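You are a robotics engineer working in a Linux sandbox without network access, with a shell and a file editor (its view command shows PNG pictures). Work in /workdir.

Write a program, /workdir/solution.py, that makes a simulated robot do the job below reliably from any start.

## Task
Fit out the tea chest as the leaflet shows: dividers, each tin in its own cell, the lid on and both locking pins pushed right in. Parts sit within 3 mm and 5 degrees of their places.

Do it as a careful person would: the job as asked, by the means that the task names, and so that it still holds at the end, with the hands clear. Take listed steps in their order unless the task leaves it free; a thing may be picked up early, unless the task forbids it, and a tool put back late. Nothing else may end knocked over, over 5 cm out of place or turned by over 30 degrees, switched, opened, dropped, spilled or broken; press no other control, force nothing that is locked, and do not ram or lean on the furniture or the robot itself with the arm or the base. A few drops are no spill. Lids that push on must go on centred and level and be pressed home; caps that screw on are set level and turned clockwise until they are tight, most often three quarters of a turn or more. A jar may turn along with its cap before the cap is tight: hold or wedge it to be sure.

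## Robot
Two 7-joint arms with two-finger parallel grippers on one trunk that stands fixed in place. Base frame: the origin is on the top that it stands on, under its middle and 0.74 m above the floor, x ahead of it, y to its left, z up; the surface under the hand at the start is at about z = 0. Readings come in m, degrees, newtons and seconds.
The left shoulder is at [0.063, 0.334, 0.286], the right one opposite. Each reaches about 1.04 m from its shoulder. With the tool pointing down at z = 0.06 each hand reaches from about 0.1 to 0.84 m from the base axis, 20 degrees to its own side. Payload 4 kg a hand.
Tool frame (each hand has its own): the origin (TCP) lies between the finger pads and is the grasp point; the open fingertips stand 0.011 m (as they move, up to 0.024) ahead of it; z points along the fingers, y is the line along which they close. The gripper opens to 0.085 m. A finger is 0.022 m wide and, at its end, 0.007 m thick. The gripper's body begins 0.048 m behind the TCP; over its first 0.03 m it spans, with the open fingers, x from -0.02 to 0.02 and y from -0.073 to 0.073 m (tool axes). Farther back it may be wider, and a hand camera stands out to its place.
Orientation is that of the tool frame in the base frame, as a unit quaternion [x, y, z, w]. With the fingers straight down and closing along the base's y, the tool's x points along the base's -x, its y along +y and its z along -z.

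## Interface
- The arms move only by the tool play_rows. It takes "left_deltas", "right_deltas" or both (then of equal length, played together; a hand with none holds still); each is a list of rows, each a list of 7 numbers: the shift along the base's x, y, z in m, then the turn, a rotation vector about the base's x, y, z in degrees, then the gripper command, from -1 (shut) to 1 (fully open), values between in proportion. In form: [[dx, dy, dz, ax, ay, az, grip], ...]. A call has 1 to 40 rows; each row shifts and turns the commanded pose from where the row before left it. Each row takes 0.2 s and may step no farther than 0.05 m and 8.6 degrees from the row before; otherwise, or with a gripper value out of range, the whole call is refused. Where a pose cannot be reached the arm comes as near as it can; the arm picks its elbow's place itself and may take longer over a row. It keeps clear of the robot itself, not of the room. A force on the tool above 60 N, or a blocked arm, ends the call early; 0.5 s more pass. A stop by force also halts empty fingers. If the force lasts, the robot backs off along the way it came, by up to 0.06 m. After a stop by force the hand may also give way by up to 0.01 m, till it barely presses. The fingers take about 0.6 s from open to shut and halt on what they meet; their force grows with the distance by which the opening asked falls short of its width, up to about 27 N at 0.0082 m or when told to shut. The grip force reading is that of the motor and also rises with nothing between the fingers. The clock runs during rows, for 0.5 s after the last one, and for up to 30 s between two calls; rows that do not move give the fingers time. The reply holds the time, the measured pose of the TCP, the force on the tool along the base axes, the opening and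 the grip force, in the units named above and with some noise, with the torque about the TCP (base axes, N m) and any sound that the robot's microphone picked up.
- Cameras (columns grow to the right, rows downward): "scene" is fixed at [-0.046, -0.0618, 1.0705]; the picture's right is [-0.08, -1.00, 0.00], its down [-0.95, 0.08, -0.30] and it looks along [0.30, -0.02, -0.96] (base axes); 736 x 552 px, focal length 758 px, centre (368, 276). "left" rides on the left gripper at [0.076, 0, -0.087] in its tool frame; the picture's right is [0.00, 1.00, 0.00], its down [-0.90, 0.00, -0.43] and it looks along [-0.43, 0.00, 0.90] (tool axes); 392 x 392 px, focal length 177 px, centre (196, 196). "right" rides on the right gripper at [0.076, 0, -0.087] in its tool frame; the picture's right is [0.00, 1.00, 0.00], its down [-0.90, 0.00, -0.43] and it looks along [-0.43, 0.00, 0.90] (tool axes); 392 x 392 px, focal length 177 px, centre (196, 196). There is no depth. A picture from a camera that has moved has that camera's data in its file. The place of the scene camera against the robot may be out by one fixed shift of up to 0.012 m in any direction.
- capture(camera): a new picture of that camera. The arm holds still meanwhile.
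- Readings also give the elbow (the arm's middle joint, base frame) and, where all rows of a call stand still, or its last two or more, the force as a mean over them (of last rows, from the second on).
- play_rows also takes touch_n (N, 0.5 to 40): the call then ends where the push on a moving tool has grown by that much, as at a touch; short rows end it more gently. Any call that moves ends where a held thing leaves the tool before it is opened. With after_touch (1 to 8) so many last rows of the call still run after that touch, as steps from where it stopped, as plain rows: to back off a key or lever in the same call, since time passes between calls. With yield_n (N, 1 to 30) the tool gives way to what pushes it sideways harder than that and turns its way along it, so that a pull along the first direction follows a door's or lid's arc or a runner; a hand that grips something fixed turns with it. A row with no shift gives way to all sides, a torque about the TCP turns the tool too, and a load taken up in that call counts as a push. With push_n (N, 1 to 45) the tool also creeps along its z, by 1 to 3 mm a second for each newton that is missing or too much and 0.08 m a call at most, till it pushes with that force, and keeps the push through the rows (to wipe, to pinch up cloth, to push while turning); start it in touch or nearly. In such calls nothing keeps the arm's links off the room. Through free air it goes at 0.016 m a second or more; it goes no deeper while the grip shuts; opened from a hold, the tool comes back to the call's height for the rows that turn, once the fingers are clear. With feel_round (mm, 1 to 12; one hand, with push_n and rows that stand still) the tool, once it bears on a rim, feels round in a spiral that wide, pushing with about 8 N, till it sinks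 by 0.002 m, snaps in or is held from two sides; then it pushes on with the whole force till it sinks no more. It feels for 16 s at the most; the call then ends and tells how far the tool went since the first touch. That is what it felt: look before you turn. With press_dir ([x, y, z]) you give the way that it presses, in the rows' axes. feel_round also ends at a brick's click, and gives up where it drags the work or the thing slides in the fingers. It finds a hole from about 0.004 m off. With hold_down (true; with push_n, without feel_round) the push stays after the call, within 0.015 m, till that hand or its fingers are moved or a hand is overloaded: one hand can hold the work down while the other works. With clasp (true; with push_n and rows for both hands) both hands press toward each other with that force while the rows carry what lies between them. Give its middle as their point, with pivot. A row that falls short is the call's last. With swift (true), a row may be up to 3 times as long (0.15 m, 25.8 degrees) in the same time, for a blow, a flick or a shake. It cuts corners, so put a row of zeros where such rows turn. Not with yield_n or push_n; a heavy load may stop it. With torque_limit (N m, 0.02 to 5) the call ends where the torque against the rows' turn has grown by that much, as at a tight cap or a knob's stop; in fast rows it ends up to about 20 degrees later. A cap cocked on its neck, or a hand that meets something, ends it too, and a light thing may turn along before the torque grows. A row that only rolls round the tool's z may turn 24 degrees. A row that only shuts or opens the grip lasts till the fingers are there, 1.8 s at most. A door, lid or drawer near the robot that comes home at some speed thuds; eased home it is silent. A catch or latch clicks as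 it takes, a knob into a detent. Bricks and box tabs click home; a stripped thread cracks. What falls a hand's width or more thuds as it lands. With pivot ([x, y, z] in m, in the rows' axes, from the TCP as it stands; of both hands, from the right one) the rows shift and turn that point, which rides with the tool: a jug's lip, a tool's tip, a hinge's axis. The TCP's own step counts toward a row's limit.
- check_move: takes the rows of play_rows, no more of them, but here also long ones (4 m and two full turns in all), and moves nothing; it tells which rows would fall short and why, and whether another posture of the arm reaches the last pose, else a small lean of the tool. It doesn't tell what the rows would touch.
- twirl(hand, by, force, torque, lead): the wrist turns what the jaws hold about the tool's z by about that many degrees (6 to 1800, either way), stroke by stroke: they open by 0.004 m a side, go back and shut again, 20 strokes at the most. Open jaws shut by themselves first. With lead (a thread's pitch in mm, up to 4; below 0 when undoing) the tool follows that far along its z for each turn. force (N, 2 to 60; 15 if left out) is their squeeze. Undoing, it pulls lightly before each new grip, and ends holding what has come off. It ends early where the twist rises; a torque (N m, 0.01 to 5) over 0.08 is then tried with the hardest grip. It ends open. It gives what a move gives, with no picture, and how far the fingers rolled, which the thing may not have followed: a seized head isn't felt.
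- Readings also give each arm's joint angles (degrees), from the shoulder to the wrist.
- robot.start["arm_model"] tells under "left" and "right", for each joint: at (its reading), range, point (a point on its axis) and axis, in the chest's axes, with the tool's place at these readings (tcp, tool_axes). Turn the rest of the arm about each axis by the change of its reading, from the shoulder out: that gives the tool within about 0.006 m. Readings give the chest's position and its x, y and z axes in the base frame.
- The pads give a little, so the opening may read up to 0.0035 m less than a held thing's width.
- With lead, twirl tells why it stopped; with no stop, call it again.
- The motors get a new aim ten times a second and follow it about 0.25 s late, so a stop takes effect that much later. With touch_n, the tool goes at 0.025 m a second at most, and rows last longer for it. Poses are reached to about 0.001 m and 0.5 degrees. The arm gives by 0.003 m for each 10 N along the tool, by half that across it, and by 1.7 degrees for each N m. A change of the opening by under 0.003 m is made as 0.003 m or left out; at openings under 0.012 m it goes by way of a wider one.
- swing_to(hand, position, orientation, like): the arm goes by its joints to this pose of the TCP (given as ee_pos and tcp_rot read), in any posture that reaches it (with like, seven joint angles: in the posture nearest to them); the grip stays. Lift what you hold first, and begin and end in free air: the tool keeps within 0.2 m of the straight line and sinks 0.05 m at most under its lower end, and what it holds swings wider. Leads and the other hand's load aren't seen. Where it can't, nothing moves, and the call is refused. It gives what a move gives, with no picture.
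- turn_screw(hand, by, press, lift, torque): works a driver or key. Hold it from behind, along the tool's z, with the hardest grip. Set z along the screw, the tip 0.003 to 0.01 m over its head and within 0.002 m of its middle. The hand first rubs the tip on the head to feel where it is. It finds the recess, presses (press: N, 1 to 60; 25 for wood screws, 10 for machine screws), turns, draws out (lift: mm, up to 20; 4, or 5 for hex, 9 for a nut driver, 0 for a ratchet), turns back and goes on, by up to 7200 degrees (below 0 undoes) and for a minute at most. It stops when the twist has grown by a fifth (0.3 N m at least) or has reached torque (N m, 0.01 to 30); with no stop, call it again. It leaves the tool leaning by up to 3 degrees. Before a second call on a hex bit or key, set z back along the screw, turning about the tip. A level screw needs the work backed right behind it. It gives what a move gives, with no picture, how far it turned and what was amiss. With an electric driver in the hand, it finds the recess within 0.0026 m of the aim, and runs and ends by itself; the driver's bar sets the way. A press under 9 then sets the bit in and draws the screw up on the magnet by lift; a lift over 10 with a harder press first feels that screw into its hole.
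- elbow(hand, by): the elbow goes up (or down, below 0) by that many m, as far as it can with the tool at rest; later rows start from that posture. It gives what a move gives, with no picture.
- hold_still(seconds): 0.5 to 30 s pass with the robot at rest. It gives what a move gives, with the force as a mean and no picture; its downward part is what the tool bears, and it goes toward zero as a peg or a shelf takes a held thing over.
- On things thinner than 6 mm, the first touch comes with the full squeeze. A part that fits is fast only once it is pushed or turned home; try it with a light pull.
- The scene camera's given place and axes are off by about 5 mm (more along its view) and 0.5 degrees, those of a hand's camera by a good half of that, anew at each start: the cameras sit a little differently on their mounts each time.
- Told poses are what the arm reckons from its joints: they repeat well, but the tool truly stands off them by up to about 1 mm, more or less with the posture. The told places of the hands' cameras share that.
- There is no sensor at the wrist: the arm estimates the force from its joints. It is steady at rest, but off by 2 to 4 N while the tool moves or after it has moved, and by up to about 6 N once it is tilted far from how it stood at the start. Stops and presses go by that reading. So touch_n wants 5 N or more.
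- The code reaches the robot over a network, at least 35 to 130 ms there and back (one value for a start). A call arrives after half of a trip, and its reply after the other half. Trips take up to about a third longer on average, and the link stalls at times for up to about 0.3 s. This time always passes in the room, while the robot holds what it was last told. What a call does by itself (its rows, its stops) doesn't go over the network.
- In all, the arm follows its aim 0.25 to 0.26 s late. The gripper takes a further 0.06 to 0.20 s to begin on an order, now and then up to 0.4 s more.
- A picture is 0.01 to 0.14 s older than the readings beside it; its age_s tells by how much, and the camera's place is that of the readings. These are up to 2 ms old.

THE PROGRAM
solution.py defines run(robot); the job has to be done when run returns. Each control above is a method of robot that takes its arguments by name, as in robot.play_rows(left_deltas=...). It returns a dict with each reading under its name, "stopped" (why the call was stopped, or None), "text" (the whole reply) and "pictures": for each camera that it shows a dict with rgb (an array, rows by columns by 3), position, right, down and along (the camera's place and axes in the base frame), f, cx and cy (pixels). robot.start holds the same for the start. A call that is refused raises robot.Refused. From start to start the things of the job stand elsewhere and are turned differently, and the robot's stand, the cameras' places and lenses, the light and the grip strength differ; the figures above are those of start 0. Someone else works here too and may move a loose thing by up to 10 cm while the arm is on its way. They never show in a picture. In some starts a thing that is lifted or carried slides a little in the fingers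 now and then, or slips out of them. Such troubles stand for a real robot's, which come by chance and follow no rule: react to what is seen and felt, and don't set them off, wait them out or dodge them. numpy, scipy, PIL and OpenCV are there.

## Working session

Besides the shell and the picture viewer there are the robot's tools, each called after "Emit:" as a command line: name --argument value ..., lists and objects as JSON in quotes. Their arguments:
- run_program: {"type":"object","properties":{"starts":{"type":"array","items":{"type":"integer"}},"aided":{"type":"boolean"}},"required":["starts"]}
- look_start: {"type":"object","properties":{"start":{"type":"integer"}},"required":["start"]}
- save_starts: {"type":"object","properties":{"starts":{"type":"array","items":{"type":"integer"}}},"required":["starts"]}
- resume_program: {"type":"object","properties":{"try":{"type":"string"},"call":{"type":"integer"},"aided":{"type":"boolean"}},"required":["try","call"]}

Start 0 reads:
time: 0.0
left_ee_pos: [0.5824, -0.0562, 0.2663]
left_tcp_rot: [0.0, 1.0, 0.0, 0.0]
left_force: [0.0, 0.0, 0.0]
left_torque: [0.0, 0.0, 0.0]
left_finger_gap: 0.0851
left_grip_force: 0.0
left_joint angles: [33.8, 53.9, -11.1, 29.1, 9.0, 97.4, 140.8]
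left_elbow: [0.345, 0.1459, 0.5339]
right_ee_pos: [0.4008, -0.471, 0.3533]
right_tcp_rot: [0.0, 1.0, 0.0, 0.0]
right_force: [0.0, 0.0, 0.0]
right_torque: [0.0, 0.0, 0.0]
right_finger_gap: 0.0851
right_grip_force: 0.1
right_joint angles: [20.3, 9.5, 51.8, 90.8, -7.5, 83.4, -148.0]
right_elbow: [0.1321, -0.3119, 0.7001]
chest position: [-0.0001, -0.0001, 0.2857]
chest axes: [[1.0, 0.0, 0.0], [0.0, 1.0, 0.0], [0.0, 0.0, 1.0]]
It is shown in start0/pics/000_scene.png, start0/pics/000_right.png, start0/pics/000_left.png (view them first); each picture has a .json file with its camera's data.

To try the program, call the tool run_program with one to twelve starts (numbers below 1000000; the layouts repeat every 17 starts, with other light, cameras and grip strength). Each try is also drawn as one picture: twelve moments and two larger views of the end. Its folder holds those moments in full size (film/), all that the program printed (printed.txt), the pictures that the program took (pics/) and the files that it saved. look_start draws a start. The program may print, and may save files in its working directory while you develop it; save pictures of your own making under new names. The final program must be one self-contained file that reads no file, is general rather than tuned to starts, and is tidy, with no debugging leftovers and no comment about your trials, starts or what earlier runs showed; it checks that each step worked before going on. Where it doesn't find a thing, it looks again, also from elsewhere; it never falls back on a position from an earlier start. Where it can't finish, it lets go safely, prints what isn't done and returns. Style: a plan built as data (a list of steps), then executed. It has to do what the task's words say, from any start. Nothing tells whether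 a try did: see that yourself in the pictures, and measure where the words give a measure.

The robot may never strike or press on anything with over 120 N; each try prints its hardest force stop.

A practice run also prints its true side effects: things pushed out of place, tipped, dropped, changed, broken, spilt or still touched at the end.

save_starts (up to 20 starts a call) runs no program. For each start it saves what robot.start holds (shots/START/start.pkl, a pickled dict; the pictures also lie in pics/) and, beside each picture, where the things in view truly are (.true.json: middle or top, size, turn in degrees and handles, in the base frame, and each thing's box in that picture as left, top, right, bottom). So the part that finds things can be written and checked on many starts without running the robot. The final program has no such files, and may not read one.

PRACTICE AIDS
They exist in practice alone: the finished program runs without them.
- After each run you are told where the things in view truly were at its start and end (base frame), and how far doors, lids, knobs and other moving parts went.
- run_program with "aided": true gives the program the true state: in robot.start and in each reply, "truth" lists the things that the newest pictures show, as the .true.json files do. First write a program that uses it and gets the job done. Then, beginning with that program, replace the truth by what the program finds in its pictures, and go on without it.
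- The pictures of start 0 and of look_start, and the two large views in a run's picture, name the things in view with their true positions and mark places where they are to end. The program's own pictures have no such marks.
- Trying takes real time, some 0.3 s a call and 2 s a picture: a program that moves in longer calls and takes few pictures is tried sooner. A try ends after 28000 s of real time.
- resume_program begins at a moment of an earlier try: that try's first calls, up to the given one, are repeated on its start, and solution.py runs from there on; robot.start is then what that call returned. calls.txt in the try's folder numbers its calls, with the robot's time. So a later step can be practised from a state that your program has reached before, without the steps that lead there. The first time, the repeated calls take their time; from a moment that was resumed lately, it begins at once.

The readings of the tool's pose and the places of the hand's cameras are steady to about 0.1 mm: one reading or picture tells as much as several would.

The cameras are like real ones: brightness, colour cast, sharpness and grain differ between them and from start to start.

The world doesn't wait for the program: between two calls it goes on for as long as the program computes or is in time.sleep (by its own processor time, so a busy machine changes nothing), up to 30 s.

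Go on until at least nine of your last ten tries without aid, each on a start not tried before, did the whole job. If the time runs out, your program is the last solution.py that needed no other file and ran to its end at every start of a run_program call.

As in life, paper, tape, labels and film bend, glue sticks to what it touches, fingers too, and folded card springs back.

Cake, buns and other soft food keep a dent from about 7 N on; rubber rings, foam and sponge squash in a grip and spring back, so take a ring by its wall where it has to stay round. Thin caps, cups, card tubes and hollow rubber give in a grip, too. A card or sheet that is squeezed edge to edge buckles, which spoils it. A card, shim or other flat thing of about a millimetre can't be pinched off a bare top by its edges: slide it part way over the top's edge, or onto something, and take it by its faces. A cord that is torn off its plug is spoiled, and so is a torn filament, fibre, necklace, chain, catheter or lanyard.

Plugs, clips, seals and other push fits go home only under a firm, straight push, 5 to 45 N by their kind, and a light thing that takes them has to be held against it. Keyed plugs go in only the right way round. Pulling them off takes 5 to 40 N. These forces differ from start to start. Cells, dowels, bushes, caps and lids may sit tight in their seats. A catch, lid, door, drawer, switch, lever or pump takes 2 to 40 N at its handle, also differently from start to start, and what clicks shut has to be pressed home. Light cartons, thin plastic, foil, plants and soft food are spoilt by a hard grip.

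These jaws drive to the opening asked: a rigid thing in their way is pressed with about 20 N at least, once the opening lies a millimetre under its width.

```bash
cd /workdir; ls -laR . | head -50; cat start0/pics/*.json; nproc; free -g; python3 -c "import cv2, scipy, numpy, PIL; print(cv2.__version__, scipy.__version__, numpy.__version__, PIL.__version__)"; python3 --version
```

```text
.:
total 16
drwxr-xr-x  4 agent agent 4096 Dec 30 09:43 .
drwxr-xr-x 22 root  root  4096 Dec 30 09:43 ..
drwxr-xr-x  2 agent agent 4096 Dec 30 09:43 pics
drwxr-xr-x  3 agent agent 4096 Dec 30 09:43 start0

./pics:
total 8
drwxr-xr-x 2 agent agent 4096 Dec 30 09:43 .
drwxr-xr-x 4 agent agent 4096 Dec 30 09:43 ..

./start0:
total 12
drwxr-xr-x 3 agent agent 4096 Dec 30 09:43 .
drwxr-xr-x 4 agent agent 4096 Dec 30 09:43 ..
drwxr-xr-x 2 agent agent 4096 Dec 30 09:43 pics

./start0/pics:
total 1108
drwxr-xr-x 2 agent agent   4096 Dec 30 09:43 .
drwxr-xr-x 3 agent agent   4096 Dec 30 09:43 ..
-rw-r--r-- 1 agent agent    198 Jan  1  1970 000_left.json
-rw-r--r-- 1 agent agent 236827 Jan  1  1970 000_left.png
-rw-r--r-- 1 agent agent    194 Jan  1  1970 000_right.json
-rw-r--r-- 1 agent agent 235637 Jan  1  1970 000_right.png
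-rw-r--r-- 1 agent agent    199 Jan  1  1970 000_scene.json
-rw-r--r-- 1 agent agent 635216 Jan  1  1970 000_scene.png
{"position": [0.5059, -0.0563, 0.3525], "right": [-0.0007, 1.0, -0.0008], "down": [0.9033, 0.0009, 0.4291], "along": [0.4291, -0.0004, -0.9033], "f": 176.7, "cx": 196.0, "cy": 196.0, "age_s": 0.039}{"position": [0.3242, -0.4714, 0.4408], "right": [-0.0012, 1.0, -0.0005], "down": [0.9032, 0.0013, 0.4294], "along": [0.4294, 0.0, -0.9032], "f": 176.7, "cx": 196.0, "cy": 196.0, "age_s": 0.042}{"position": [-0.046, -0.0618, 1.0705], "right": [-0.0789, -0.9969, 0.0], "down": [-0.9522, 0.0754, -0.296], "along": [0.2951, -0.0234, -0.9552], "f": 758.3, "cx": 368.0, "cy": 276.0, "age_s": 0.036}2
               total        used        free      shared  buff/cache   available
Mem:               3           0           3           0           0           3
Swap:              0           0           0
4.12.0 1.16.1 2.3.5 12.3.0
Python 3.13.15
```

View /workdir/start0/pics/000_scene.png

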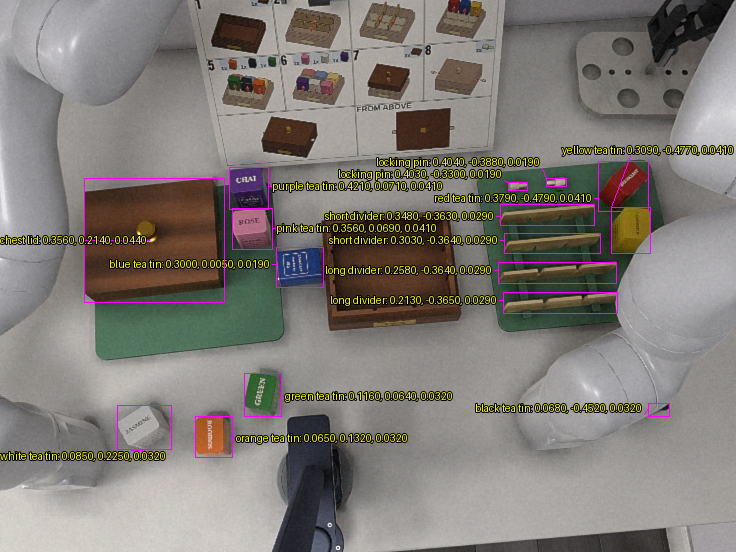

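View /workdir/start0/pics/000_left.png

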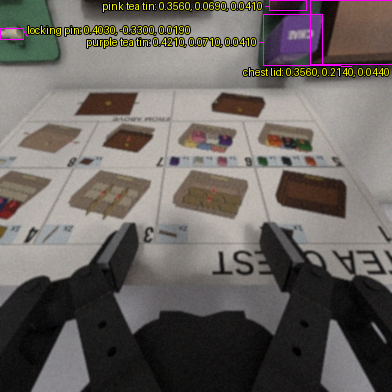

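View /workdir/start0/pics/000_right.png

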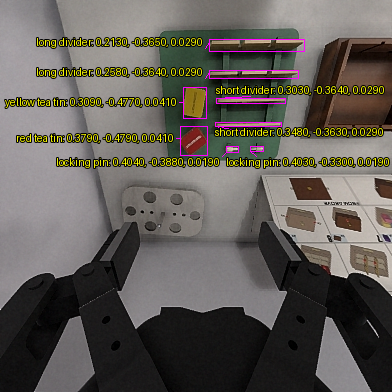

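Emit:
save_starts --starts '[0,1,2,3,4,5,6,7,8,9,10,11,12,13,14,15,16]'

```text
shots/0: start.pkl, pics/000_scene.true.json, pics/000_right.true.json, pics/000_left.true.json
shots/1: start.pkl, pics/000_scene.true.json, pics/000_right.true.json, pics/000_left.true.json
shots/2: start.pkl, pics/000_scene.true.json, pics/000_right.true.json, pics/000_left.true.json
shots/3: start.pkl, pics/000_scene.true.json, pics/000_right.true.json, pics/000_left.true.json
shots/4: start.pkl, pics/000_scene.true.json, pics/000_right.true.json, pics/000_left.true.json
shots/5: start.pkl, pics/000_scene.true.json, pics/000_right.true.json, pics/000_left.true.json
shots/6: start.pkl, pics/000_scene.true.json, pics/000_right.true.json, pics/000_left.true.json
shots/7: start.pkl, pics/000_scene.true.json, pics/000_right.true.json, pics/000_left.true.json
shots/8: start.pkl, pics/000_scene.true.json, pics/000_right.true.json, pics/000_left.true.json
shots/9: start.pkl, pics/000_scene.true.json, pics/000_right.true.json, pics/000_left.true.json
shots/10: start.pkl, pics/000_scene.true.json, pics/000_right.true.json, pics/000_left.true.json
shots/11: start.pkl, pics/000_scene.true.json, pics/000_right.true.json, pics/000_left.true.json
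shots/12: start.pkl, pics/000_scene.true.json, pics/000_right.true.json, pics/000_left.true.json
shots/13: start.pkl, pics/000_scene.true.json, pics/000_right.true.json, pics/000_left.true.json
shots/14: start.pkl, pics/000_scene.true.json, pics/000_right.true.json, pics/000_left.true.json
shots/15: start.pkl, pics/000_scene.true.json, pics/000_right.true.json, pics/000_left.true.json
shots/16: start.pkl, pics/000_scene.true.json, pics/000_right.true.json, pics/000_left.true.json
```

```bash
cd /workdir; ls -R shots/0; cat shots/0/pics/000_scene.true.json; echo; python3 -c "
import pickle
d=pickle.load(open('shots/0/start.pkl','rb'))
for k,v in d.items():
    if k=='pictures':
        for c,p in v.items(): print(c,{a:(b if a!='rgb' else b.shape) for a,b in p.items()})
    else: print(k,':',v)
"
```

```text
shots/0:
pics
start.pkl

shots/0/pics:
000_left.json
000_left.png
000_left.true.json
000_right.json
000_right.png
000_right.true.json
000_scene.json
000_scene.png
000_scene.true.json
{"time_s": 0.0, "things": [{"name": "long divider", "centre": [0.213, -0.365, 0.029], "size": [0.164, 0.005, 0.04], "yaw": -89.0, "tilt": 0, "foot_top_z": [0.009, 0.049], "box": [503, 292, 617, 313]}, {"name": "short divider", "centre": [0.303, -0.364, 0.029], "size": [0.134, 0.005, 0.04], "yaw": -89.0, "tilt": 0, "foot_top_z": [0.009, 0.049], "box": [504, 233, 600, 253]}, {"name": "long divider", "centre": [0.258, -0.364, 0.029], "size": [0.164, 0.005, 0.04], "yaw": -89.0, "tilt": 0, "foot_top_z": [0.009, 0.049], "box": [498, 262, 616, 283]}, {"name": "short divider", "centre": [0.348, -0.363, 0.029], "size": [0.134, 0.005, 0.04], "yaw": -89.0, "tilt": 0, "foot_top_z": [0.009, 0.049], "box": [500, 204, 594, 225]}, {"name": "red tea tin", "centre": [0.379, -0.479, 0.041], "size": [0.047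, 0.037, 0.063], "yaw": -53.0, "tilt": 0, "foot_top_z": [0.009, 0.072], "box": [598, 161, 648, 211]}, {"name": "blue tea tin", "centre": [0.3, 0.005, 0.019], "size": [0.047, 0.037, 0.063], "yaw": 2.0, "tilt": 90, "foot_top_z": [0.0, 0.037], "box": [276, 247, 323, 287]}, {"name": "yellow tea tin", "centre": [0.309, -0.477, 0.041], "size": [0.047, 0.037, 0.063], "yaw": 170.0, "tilt": 0, "foot_top_z": [0.009, 0.072], "box": [611, 207, 650, 253]}, {"name": "green tea tin", "centre": [0.116, 0.064, 0.032], "size": [0.047, 0.037, 0.063], "yaw": -15.0, "tilt": 0, "foot_top_z": [0.0, 0.063], "box": [244, 373, 281, 416]}, {"name": "black tea tin", "centre": [0.068, -0.452, 0.032], "size": [0.047, 0.037, 0.063], "yaw": 83.0, "tilt": 0, "foot_top_z": [0.0, 0.063], "box": [648, 403, 669, 416]}, {"name": "orange tea tin", "centre": [0.065, 0.132, 0.032], "size": [0.047, 0.037, 0.063], "yaw": 180.0, "tilt": 0, "foot_top_z": [0.0, 0.063], "box": [195, 416, 232, 457]}, {"name": "purple tea tin", "centre": [0.421, 0.071, 0.041], "size": [0.047, 0.037, 0.063], "yaw": -88.0, "tilt": 0, "foot_top_z": [0.009, 0.072], "box": [229, 167, 268, 209]}, {"name": "white tea tin", "centre": [0.085, 0.225, 0.032], "size": [0.047, 0.037, 0.063], "yaw": -60.0, "tilt": 0, "foot_top_z": [0.0, 0.063], "box": [117, 405, 171, 449]}, {"name": "pink tea tin", "centre": [0.356, 0.069, 0.041], "size": [0.047, 0.037, 0.063], "yaw": -88.0, "tilt": 0, "foot_top_z": [0.009, 0.072], "box": [232, 208, 272, 249]}, {"name": "chest lid", "centre": [0.356, 0.214, 0.044], "size": [0.187, 0.157, 0.069], "yaw": -88.0, "tilt": 0, "foot_top_z": [0.009, 0.078], "box": [84, 178, 224, 302]}, {"name": "locking pin", "centre": [0.403, -0.33, 0.019], "size": [0.027, 0.012, 0.012], "yaw": 91.0, "tilt": 0, "foot_top_z": [0.013, 0.025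], "box": [508, 182, 527, 190]}, {"name": "locking pin", "centre": [0.404, -0.388, 0.019], "size": [0.027, 0.012, 0.012], "yaw": -89.0, "tilt": 0, "foot_top_z": [0.013, 0.025], "box": [546, 178, 566, 186]}]}
stopped : None
text : time: 0.0
left_ee_pos: [0.5824, -0.0562, 0.2663]
left_tcp_rot: [0.0, 1.0, 0.0, 0.0]
left_force: [0.0, 0.0, 0.0]
left_torque: [0.0, 0.0, 0.0]
left_finger_gap: 0.0851
left_grip_force: 0.0
left_joint angles: [33.8, 53.9, -11.1, 29.1, 9.0, 97.4, 140.8]
left_elbow: [0.345, 0.1459, 0.5339]
right_ee_pos: [0.4008, -0.471, 0.3533]
right_tcp_rot: [0.0, 1.0, 0.0, 0.0]
right_force: [0.0, 0.0, 0.0]
right_torque: [0.0, 0.0, 0.0]
right_finger_gap: 0.0851
right_grip_force: 0.1
right_joint angles: [20.3, 9.5, 51.8, 90.8, -7.5, 83.4, -148.0]
right_elbow: [0.1321, -0.3119, 0.7001]
chest position: [-0.0001, -0.0001, 0.2857]
chest axes: [[1.0, 0.0, 0.0], [0.0, 1.0, 0.0], [0.0, 0.0, 1.0]]
time : 0.0
left_ee_pos : [0.5824, -0.0562, 0.2663]
left_tcp_rot : [0.0, 1.0, 0.0, 0.0]
left_force : [0.0, 0.0, 0.0]
left_torque : [0.0, 0.0, 0.0]
left_finger_gap : 0.0851
left_grip_force : 0.0
left_joint angles : [33.8, 53.9, -11.1, 29.1, 9.0, 97.4, 140.8]
left_elbow : [0.345, 0.1459, 0.5339]
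right_ee_pos : [0.4008, -0.471, 0.3533]
right_tcp_rot : [0.0, 1.0, 0.0, 0.0]
right_force : [0.0, 0.0, 0.0]
right_torque : [0.0, 0.0, 0.0]
right_finger_gap : 0.0851
right_grip_force : 0.1
right_joint angles : [20.3, 9.5, 51.8, 90.8, -7.5, 83.4, -148.0]
right_elbow : [0.1321, -0.3119, 0.7001]
chest position : [-0.0001, -0.0001, 0.2857]
chest axes : [[1.0, 0.0, 0.0], [0.0, 1.0, 0.0], [0.0, 0.0, 1.0]]
scene {'position': array([-0.046 , -0.0618,  1.0705]), 'right': array([-0.0789, -0.9969,  0.    ]), 'down': array([-0.9522,  0.0754, -0.296 ]), 'along': array([ 0.2951, -0.0234, -0.9552]), 'f': 758.3, 'cx': 368.0, 'cy': 276.0, 'age_s': 0.036, 'rgb': (552, 736, 3)}
right {'position': array([ 0.3242, -0.4714,  0.4408]), 'right': array([-1.2e-03,  1.0e+00, -5.0e-04]), 'down': array([0.9032, 0.0013, 0.4294]), 'along': array([ 0.4294,  0.    , -0.9032]), 'f': 176.7, 'cx': 196.0, 'cy': 196.0, 'age_s': 0.042, 'rgb': (392, 392, 3)}
left {'position': array([ 0.5059, -0.0563,  0.3525]), 'right': array([-7.e-04,  1.e+00, -8.e-04]), 'down': array([9.033e-01, 9.000e-04, 4.291e-01]), 'along': array([ 4.291e-01, -4.000e-04, -9.033e-01]), 'f': 176.7, 'cx': 196.0, 'cy': 196.0, 'age_s': 0.039, 'rgb': (392, 392, 3)}
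arm_model : {'left': {'at': [33.77, 53.95, -11.07, 29.1, 9.0, 97.38, 140.83], 'range': [[-175.0, 175.0], [-126.0, 126.0], [-175.0, 175.0], [2.0, 145.0], [-175.0, 175.0], [-117.0, 117.0], [-175.0, 175.0]], 'point': [[0.06, 0.33, -0.1283], [0.063, 0.3345, 0.0], [0.2079, 0.2452, 0.1238], [0.3452, 0.1459, 0.2486], [0.5014, 0.0105, 0.2764], [0.5827, -0.056, 0.29], [0.5826, -0.0562, 0.1225]], 'axis': [[0.0, 0.0, -1.0], [0.5559, 0.8312, 0.0], [0.672, -0.4494, 0.5885], [0.6395, 0.7529, -0.1553], [0.7688, -0.6265, 0.1283], [0.6318, 0.7752, -0.0002], [-0.0002, -0.0001, -1.0]], 'slides': [False, False, False, False, False, False, False], 'tcp': [0.5825, -0.0562, -0.0195], 'tool_axes': [[-1.0, 0.0002, 0.0002], [0.0002, 1.0, -0.0001], [-0.0002, -0.0001, -1.0]]}, 'right': {'at': [20.33, 9.49, 51.82, 90.8, -7.5, 83.36, -148.0], 'range': [[-175.0, 175.0], [-126.0, 126.0], [-175.0, 175.0], [2.0, 145.0], [-175.0, 175.0], [-117.0, 117.0], [-175.0, 175.0]], 'point': [[0.06, -0.33, -0.1283], [0.0619, -0.335, 0.0], [0.0966, -0.329, 0.2075], [0.1324, -0.3115, 0.4142], [0.3113, -0.4157, 0.3893], [0.4006, -0.4713, 0.377], [0.4007, -0.4711, 0.2096]], 'axis': [[0.0, 0.0, 1.0], [-0.3475, 0.9377, 0.0], [-0.1546, -0.0573, -0.9863], [0.5123, 0.849, -0.1296], [-0.8426, 0.526, 0.1157], [0.5296, 0.8483, 0.0], [0.0001, -0.0001, 1.0]], 'slides': [False, False, False, False, False, False, False], 'tcp': [0.4007, -0.4711, 0.0675], 'tool_axes': [[-1.0, -0.0004, 0.0001], [-0.0004, 1.0, 0.0001], [-0.0001, 0.0001, -1.0]]}}
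```

```bash
cd /workdir; mkdir -p tmp; python3 -c "
from PIL import Image
for k in range(0,17,4):
    W=Image.new('RGB',(1472,1104))
    for i in range(4):
        if k+i<17:
            W.paste(Image.open(f'shots/{k+i}/pics/000_scene.png'),((i%2)*736,(i//2)*552))
    W.save(f'tmp/m{k}.png')
"
```

```text
(no output)
```

View /workdir/tmp/m0.png

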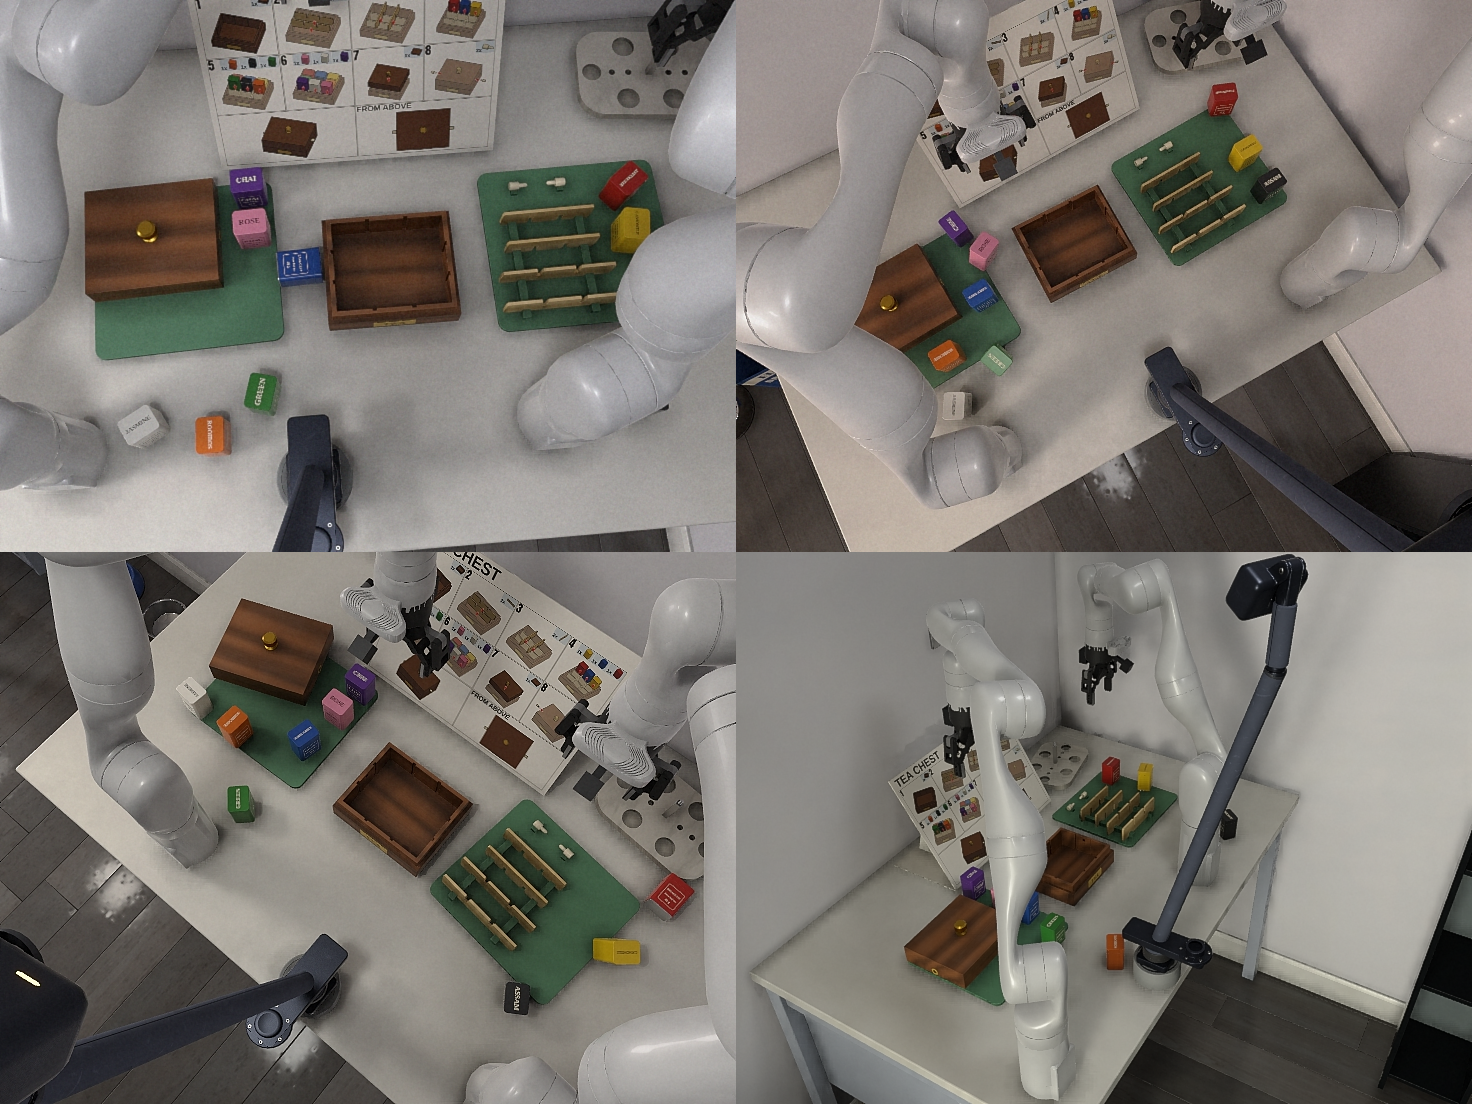

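View /workdir/tmp/m4.png

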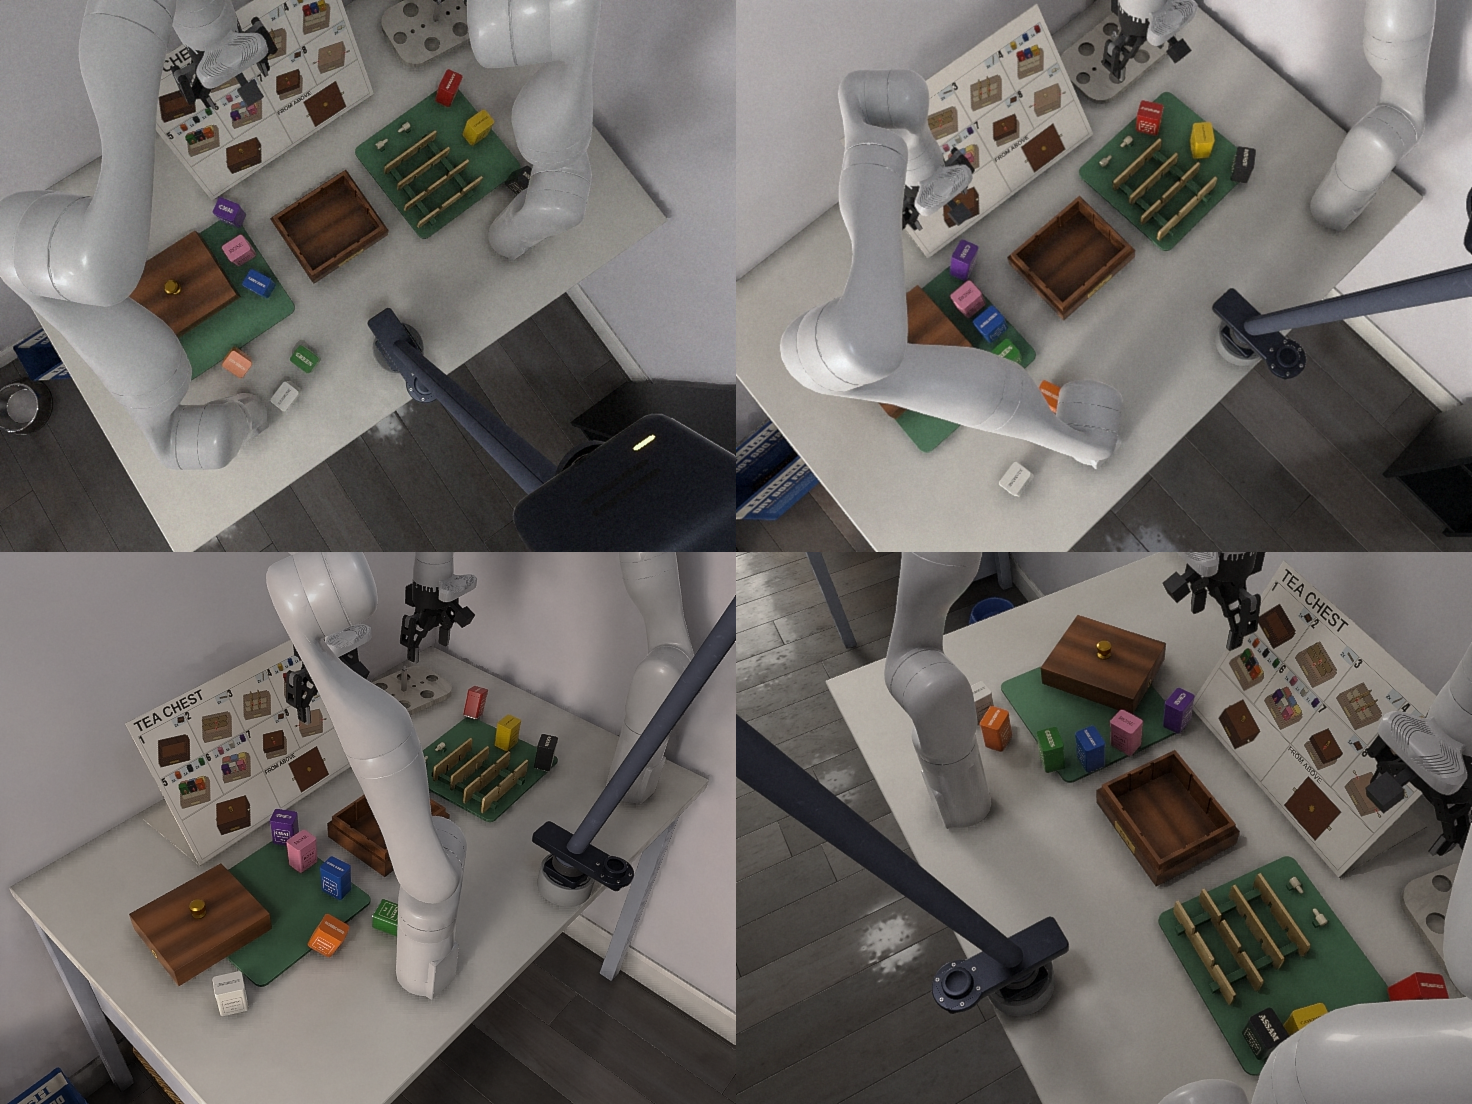

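View /workdir/tmp/m8.png

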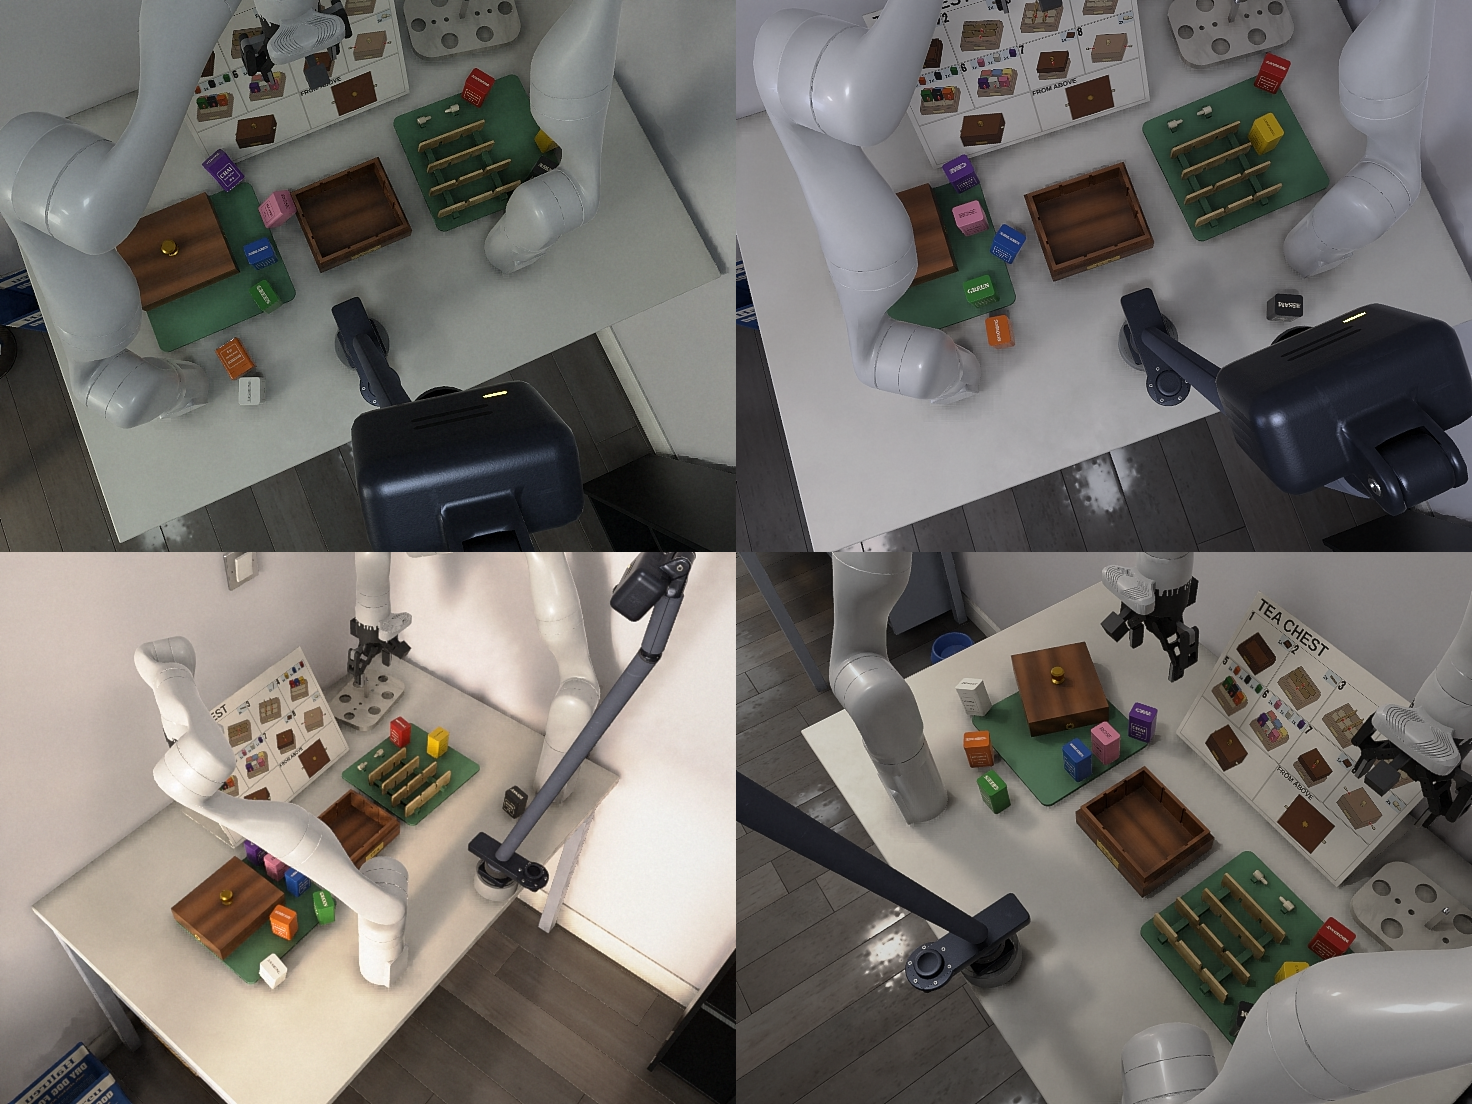

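View /workdir/tmp/m12.png

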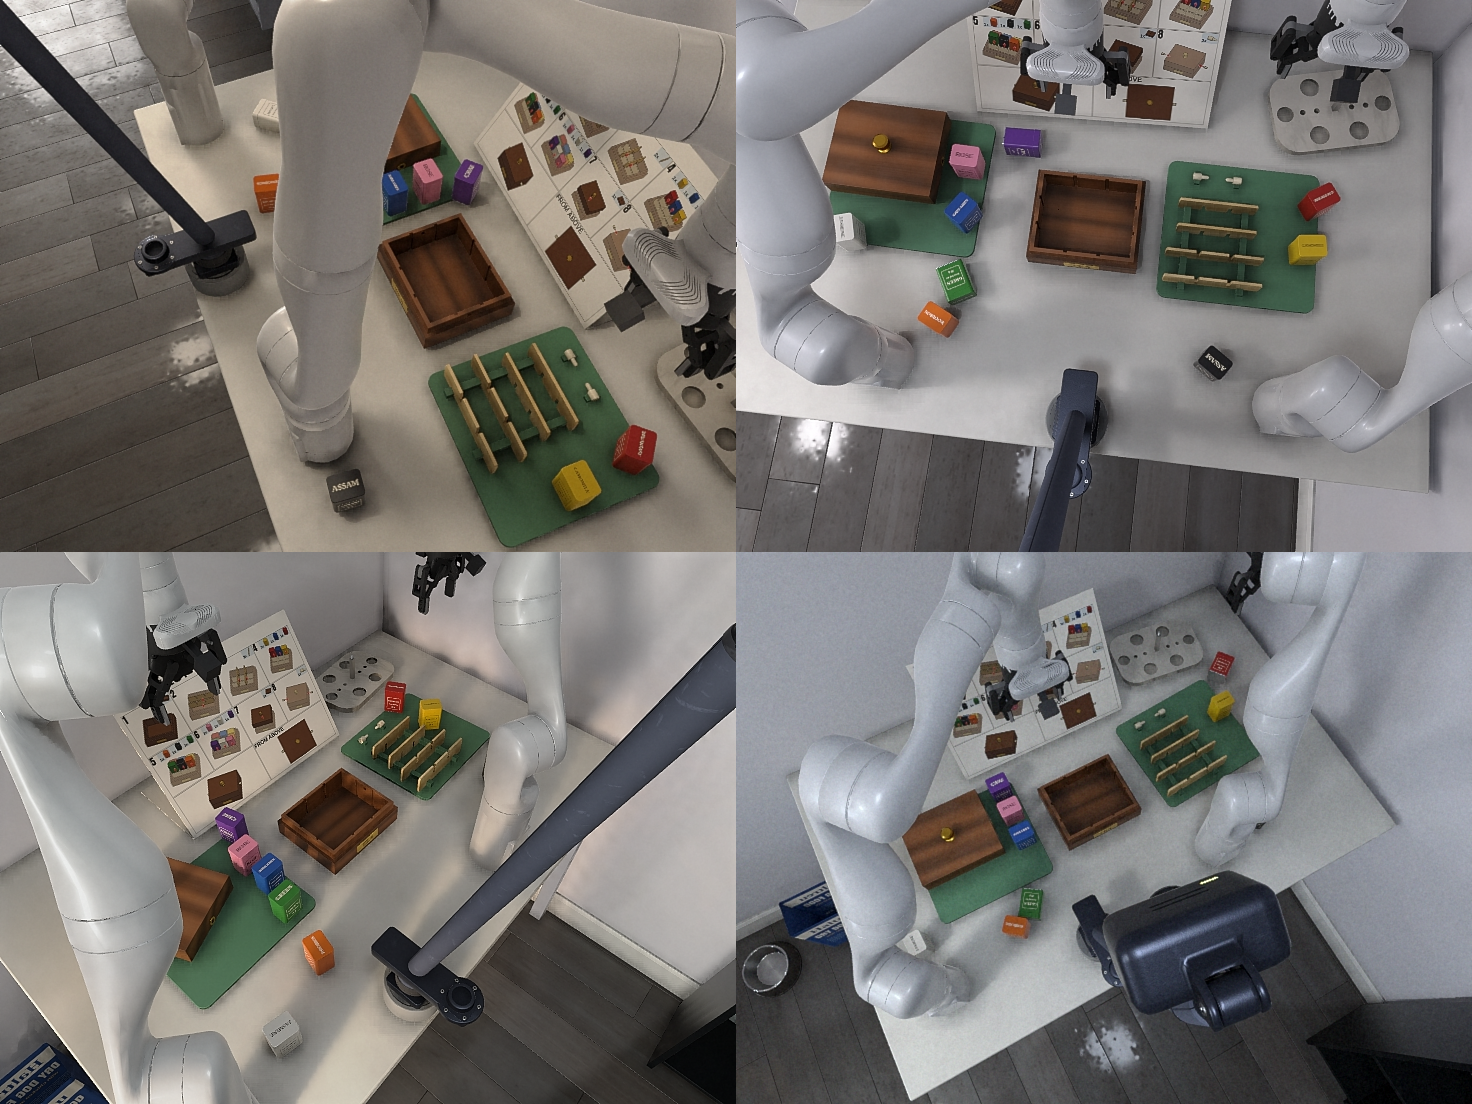

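```bash
cd /workdir; cat > tmp/tab.py <<'E'
import json,pickle,sys
for s in range(17):
    d=pickle.load(open(f'shots/{s}/start.pkl','rb'))
    T={}
    for c in ['scene','left','right']:
        for t in json.load(open(f'shots/{s}/pics/000_{c}.true.json'))['things']:
            T[(t['name'],tuple(t['centre']))]=t
    print('==',s,'cam',d['pictures']['scene']['position'],round(d['pictures']['scene']['f']),'hf',d['pictures']['left']['f'],d['pictures']['right']['f'],'L',d['left_ee_pos'],'R',d['right_ee_pos'],'sh',d['arm_model']['left']['point'][0],d['chest position'])
    print('; '.join(f"{k[0].replace(' tea tin','').replace(' divider','').replace('locking ','').replace('chest ','')} {t['centre'][0]*1000:.0f},{t['centre'][1]*1000:.0f},{t['centre'][2]*1000:.0f} y{t['yaw']:.0f}"+(f" T{t['tilt']}" if t['tilt'] else '') for k,t in sorted(T.items())))
E
python3 tmp/tab.py
```

```text
== 0 cam [-0.046  -0.0618  1.0705] 758 hf 176.7 176.7 L [0.5824, -0.0562, 0.2663] R [0.4008, -0.471, 0.3533] sh [0.06, 0.33, -0.1283] [-0.0001, -0.0001, 0.2857]
black 68,-452,32 y83; blue 300,5,19 y2 T90; lid 356,214,44 y-88; green 116,64,32 y-15; pin 403,-330,19 y91; pin 404,-388,19 y-89; long 213,-365,29 y-89; long 258,-364,29 y-89; orange 65,132,32 y180; pink 356,69,41 y-88; purple 421,71,41 y-88; red 379,-479,41 y-53; short 303,-364,29 y-89; short 348,-363,29 y-89; white 85,225,32 y-60; yellow 309,-477,41 y170
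== 1 cam [0.0241 0.1208 1.1027] 585 hf 176.7 176.7 L [0.4505, 0.091, 0.2768] R [0.451, -0.3031, 0.2574] sh [0.06, 0.33, -0.1283] [0.0, 0.0002, 0.2858]
black 252,-356,41 y-87; blue 321,226,41 y-86; lid 382,375,44 y-86; green 204,250,37 y21 T14; pin 423,-172,19 y93; pin 426,-230,19 y-87; long 235,-213,29 y-87; long 280,-211,29 y-87; orange 249,327,41 y-86; pink 397,185,37 y-58 T16; purple 459,211,41 y12; red 452,-373,41 y-111; short 325,-209,29 y-87; short 370,-207,29 y-87; white 163,350,32 y152; yellow 332,-352,41 y-87
== 2 cam [-0.0017 -0.1418  1.1359] 675 hf 176.7 176.7 L [0.4273, 0.1688, 0.3089] R [0.4336, -0.1515, 0.342] sh [0.06, 0.33, -0.1283] [0.0001, -0.0, 0.286]
black 194,-266,36 y-147 T12; blue 318,286,41 y-12; lid 424,460,44 y-70; green 158,295,32 y44; pin 452,-191,19 y-98; pin 460,-133,19 y82; long 267,-139,29 y-98; long 312,-145,29 y-98; orange 259,401,41 y-2; pink 403,280,41 y-88; purple 468,281,41 y-88; red 494,-370,19 y84 T90; short 356,-151,29 y-98; short 401,-157,29 y-98; white 255,498,41 y84; yellow 356,-347,38 y131 T18
== 3 cam [-0.4452  1.0041  1.2123] 758 hf 176.7 176.7 L [0.4587, -0.0313, 0.3607] R [0.4774, -0.5814, 0.2678] sh [0.06, 0.33, -0.1283] [0.0, -0.0001, 0.2857]
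black 59,-512,32 y-38; blue 324,5,41 y-90; lid 394,150,44 y-90; cruet stand 617,-560,43 y-77; green 231,42,41 y-90; pin 459,-455,19 y-91; pin 460,-397,19 y89; long 270,-424,29 y-91; long 315,-426,29 y-91; orange 90,20,32 y120; pink 389,5,41 y-90; purple 476,5,41 y-94; red 436,-571,41 y-91; short 360,-427,29 y-91; short 405,-428,29 y-91; yellow 338,-592,41 y-73
== 4 cam [0.0233 0.0588 1.1039] 538 hf 176.7 176.7 L [0.4597, -0.0026, 0.3607] R [0.4385, -0.4193, 0.3584] sh [0.06, 0.33, -0.1283] [0.0001, 0.0, 0.2858]
black 136,-409,36 y20 T14; blue 259,158,41 y28; lid 344,300,44 y-90; green 83,163,32 y-160; pin 374,-218,19 y93; pin 377,-276,19 y-87; long 186,-259,29 y-87; long 231,-257,29 y-87; orange 154,277,36 y-159 T16; pink 339,155,41 y-90; purple 417,130,41 y-146; red 389,-397,41 y-60; short 276,-255,29 y-87; short 321,-252,29 y-87; white 46,232,32 y-71; yellow 283,-397,41 y-87
== 5 cam [-0.0632  0.4277  1.3705] 750 hf 176.7 176.7 L [0.4689, 0.2752, 0.2777] R [0.4383, -0.1388, 0.2974] sh [0.06, 0.33, -0.1283] [0.0, -0.0003, 0.2857]
black 239,-247,41 y-53; blue 332,326,41 y-91; lid 403,470,44 y-91; green 267,346,41 y-91; pin 440,-66,19 y92; pin 442,-124,19 y-88; long 251,-105,29 y-88; long 296,-104,29 y-88; orange 159,334,32 y20; pink 397,325,41 y-91; purple 464,282,38 y117 T19; red 441,-187,41 y32; short 341,-102,29 y-88; short 386,-100,29 y-88; white 94,473,32 y101; yellow 332,-227,41 y143
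== 6 cam [-0.4031  0.9275  1.0717] 758 hf 176.7 176.7 L [0.4079, 0.2108, 0.3164] R [0.4475, -0.1061, 0.2752] sh [0.06, 0.33, -0.1283] [0.0001, 0.0, 0.2858]
black 232,-262,41 y114; blue 294,308,41 y-171; lid 397,537,44 y-96; green 167,291,19 y109 T90; pin 423,-81,19 y94; pin 427,-139,19 y-86; long 236,-125,29 y-86; long 281,-122,29 y-86; orange 210,407,38 y25 T24; pink 389,305,41 y-90; purple 461,286,41 y31; red 464,-310,37 y-74 T17; short 325,-119,29 y-86; short 370,-117,29 y-86; white 240,594,32 y59; yellow 334,-262,41 y-86
== 7 cam [-0.069  -0.3707  0.997 ] 706 hf 176.7 176.7 L [0.4826, 0.2507, 0.2673] R [0.4246, -0.1764, 0.3538] sh [0.06, 0.33, -0.1283] [0.0, -0.0001, 0.2855]
black 248,-247,41 y-94; blue 289,296,41 y-94; lid 419,470,44 y125; green 230,329,41 y-102; pin 436,-143,19 y-94; pin 440,-86,19 y86; long 248,-104,29 y-94; long 293,-107,29 y-94; orange 172,426,32 y38; pink 361,296,41 y-66; purple 468,292,41 y-155; red 469,-309,37 y-29 T18; short 338,-110,29 y-94; short 383,-114,29 y-94; white 170,497,32 y-174; yellow 304,-268,41 y-15
== 8 cam [-0.0701  0.011   1.1444] 614 hf 176.7 176.7 L [0.3694, -0.07, 0.3603] R [0.4948, -0.5334, 0.3129] sh [0.06, 0.33, -0.1283] [-0.0, -0.0, 0.2859]
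black 156,-438,41 y-146; blue 224,105,41 y-90; lid 294,250,44 y-90; green 146,126,41 y-169; pin 352,-343,19 y-92; pin 354,-285,19 y88; long 163,-311,29 y-92; long 208,-312,29 y-92; orange 68,221,19 y-80 T90; pink 294,47,35 y179 T39; purple 405,112,34 y-70 T44; red 363,-399,41 y33; short 253,-314,29 y-92; short 298,-315,29 y-92; white 1,211,32 y-22; yellow 220,-491,41 y-88
== 9 cam [-0.0952  0.0978  1.1619] 668 hf 176.7 176.7 L [0.4599, 0.0124, 0.3605] R [0.4799, -0.4574, 0.3251] sh [0.06, 0.33, -0.1283] [0.0, -0.0001, 0.2857]
black -25,-238,32 y66; blue 236,173,37 y-138 T17; lid 307,362,44 y-90; green 171,239,41 y-90; leaflet 521,48,133 y-91; pin 359,-186,19 y94; pin 363,-244,19 y-86; long 172,-233,29 y-86; long 217,-229,29 y-86; orange 95,230,32 y-8; pink 301,218,41 y-90; purple 384,210,41 y100; red 382,-380,41 y46; short 262,-226,29 y-86; short 307,-222,29 y-86; yellow 276,-324,41 y-172
== 10 cam [-0.4463  0.9325  1.4168] 758 hf 176.7 176.7 L [0.5487, 0.3543, 0.2549] R [0.4498, -0.0953, 0.3115] sh [0.06, 0.33, -0.1283] [-0.0001, -0.0001, 0.2857]
black 91,-205,32 y167; blue 324,305,41 y-90; lid 394,450,44 y-90; green 230,321,41 y149; pin 457,-125,19 y-92; pin 459,-67,19 y88; long 268,-92,29 y-92; long 313,-94,29 y-92; orange 268,405,41 y14; pink 389,305,41 y-90; purple 454,305,41 y-90; red 450,-204,41 y169; short 358,-95,29 y-92; short 403,-97,29 y-92; white 205,500,36 y174 T14; yellow 353,-238,41 y-92
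== 11 cam [-0.0597 -0.3664  0.9367] 612 hf 176.7 176.7 L [0.437, 0.1427, 0.2748] R [0.4828, -0.2504, 0.3199] sh [0.06, 0.33, -0.1283] [-0.0, 0.0001, 0.2857]
black 241,-326,41 y127; blue 324,205,41 y-90; lid 408,383,44 y-112; green 167,245,32 y92; pin 430,-224,19 y-90; pin 431,-167,19 y90; long 241,-197,29 y-90; long 286,-198,29 y-90; orange 197,345,32 y-32; pink 389,205,41 y-90; purple 476,202,41 y-62; red 427,-314,41 y99; short 331,-198,29 y-90; short 376,-198,29 y-90; white 257,459,38 y121 T17; yellow 331,-325,41 y-130
== 12 cam [ 0.0014 -0.6619  0.983 ] 684 hf 176.7 176.7 L [0.4574, -0.0455, 0.3608] R [0.401, -0.4819, 0.3506] sh [0.06, 0.33, -0.1283] [0.0001, 0.0001, 0.2859]
black 58,-431,32 y-8; blue 324,5,41 y-90; lid 370,166,44 y91; green 211,41,37 y-50 T15; pin 451,-437,19 y-92; pin 454,-379,19 y88; long 263,-404,29 y-92; long 307,-406,29 y-92; orange 127,98,32 y165; pink 389,5,41 y-90; purple 453,-24,41 y39; red 449,-540,41 y-135; short 352,-407,29 y-92; short 397,-409,29 y-92; white 196,283,19 y46 T90; yellow 347,-550,41 y-92
== 13 cam [ 0.0062 -0.0266  1.1134] 660 hf 176.7 176.7 L [0.457, 0.0493, 0.2639] R [0.4726, -0.269, 0.3404] sh [0.06, 0.33, -0.1283] [-0.0, 0.0003, 0.2859]
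black 113,-209,32 y55; blue 318,233,41 y-32; lid 418,387,44 y-91; green 203,233,19 y-61 T90; pin 440,-222,19 y-90; pin 440,-164,19 y90; long 250,-197,29 y-90; long 295,-196,29 y-90; orange 133,247,32 y64; pink 410,242,41 y-91; purple 466,155,24 y92 T90; red 408,-365,41 y-57; short 340,-196,29 y-90; short 385,-196,29 y-90; white 262,422,41 y-163; yellow 321,-350,41 y-83
== 14 cam [-0.1814  0.3137  0.8969] 546 hf 176.7 176.7 L [0.4599, -0.0011, 0.36] R [0.4433, -0.608, 0.2748] sh [0.06, 0.33, -0.1283] [-0.0001, -0.0002, 0.2857]
black 170,-499,32 y45; blue 329,16,41 y-89; lid 431,178,44 y23; green 263,35,41 y-89; pin 458,-392,19 y93; pin 461,-450,19 y-87; long 270,-433,29 y-87; long 315,-431,29 y-87; orange 154,63,32 y-14; pink 394,16,41 y-89; purple 466,-12,41 y13; red 482,-532,41 y28; short 360,-429,29 y-87; short 405,-427,29 y-87; white 99,197,32 y79; yellow 380,-538,41 y49
== 15 cam [-0.1251  0.0611  1.1756] 536 hf 176.7 176.7 L [0.3697, -0.0706, 0.3604] R [0.4121, -0.5838, 0.2951] sh [0.06, 0.33, -0.1283] [-0.0001, 0.0, 0.286]
black 69,-438,32 y50; blue 275,45,41 y-91; lid 348,188,44 y-91; green 133,97,19 y-124 T90; pin 405,-330,19 y94; pin 409,-388,19 y-86; long 218,-375,29 y-86; long 263,-372,29 y-86; orange 101,146,32 y-128; pink 340,43,41 y-91; purple 405,42,41 y-91; red 448,-590,19 y-144 T90; short 307,-369,29 y-86; short 352,-366,29 y-86; white 166,341,32 y2; yellow 344,-518,41 y90
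== 16 cam [-0.0894  0.2838  0.948 ] 533 hf 176.7 176.7 L [0.5405, -0.0517, 0.2945] R [0.4769, -0.5382, 0.2604] sh [0.06, 0.33, -0.1283] [-0.0001, -0.0, 0.2857]
black 182,-514,35 y79 T17; blue 333,-44,38 y-103 T44; lid 418,155,44 y-92; green 131,42,32 y-127; pin 427,-376,19 y91; pin 428,-434,19 y-89; long 237,-411,29 y-89; long 282,-410,29 y-89; orange 145,116,32 y-13; pink 409,10,41 y-92; purple 484,20,41 y81; red 421,-575,41 y120; short 327,-410,29 y-89; short 372,-409,29 y-89; white 137,212,32 y-98; yellow 309,-587,41 y179
```

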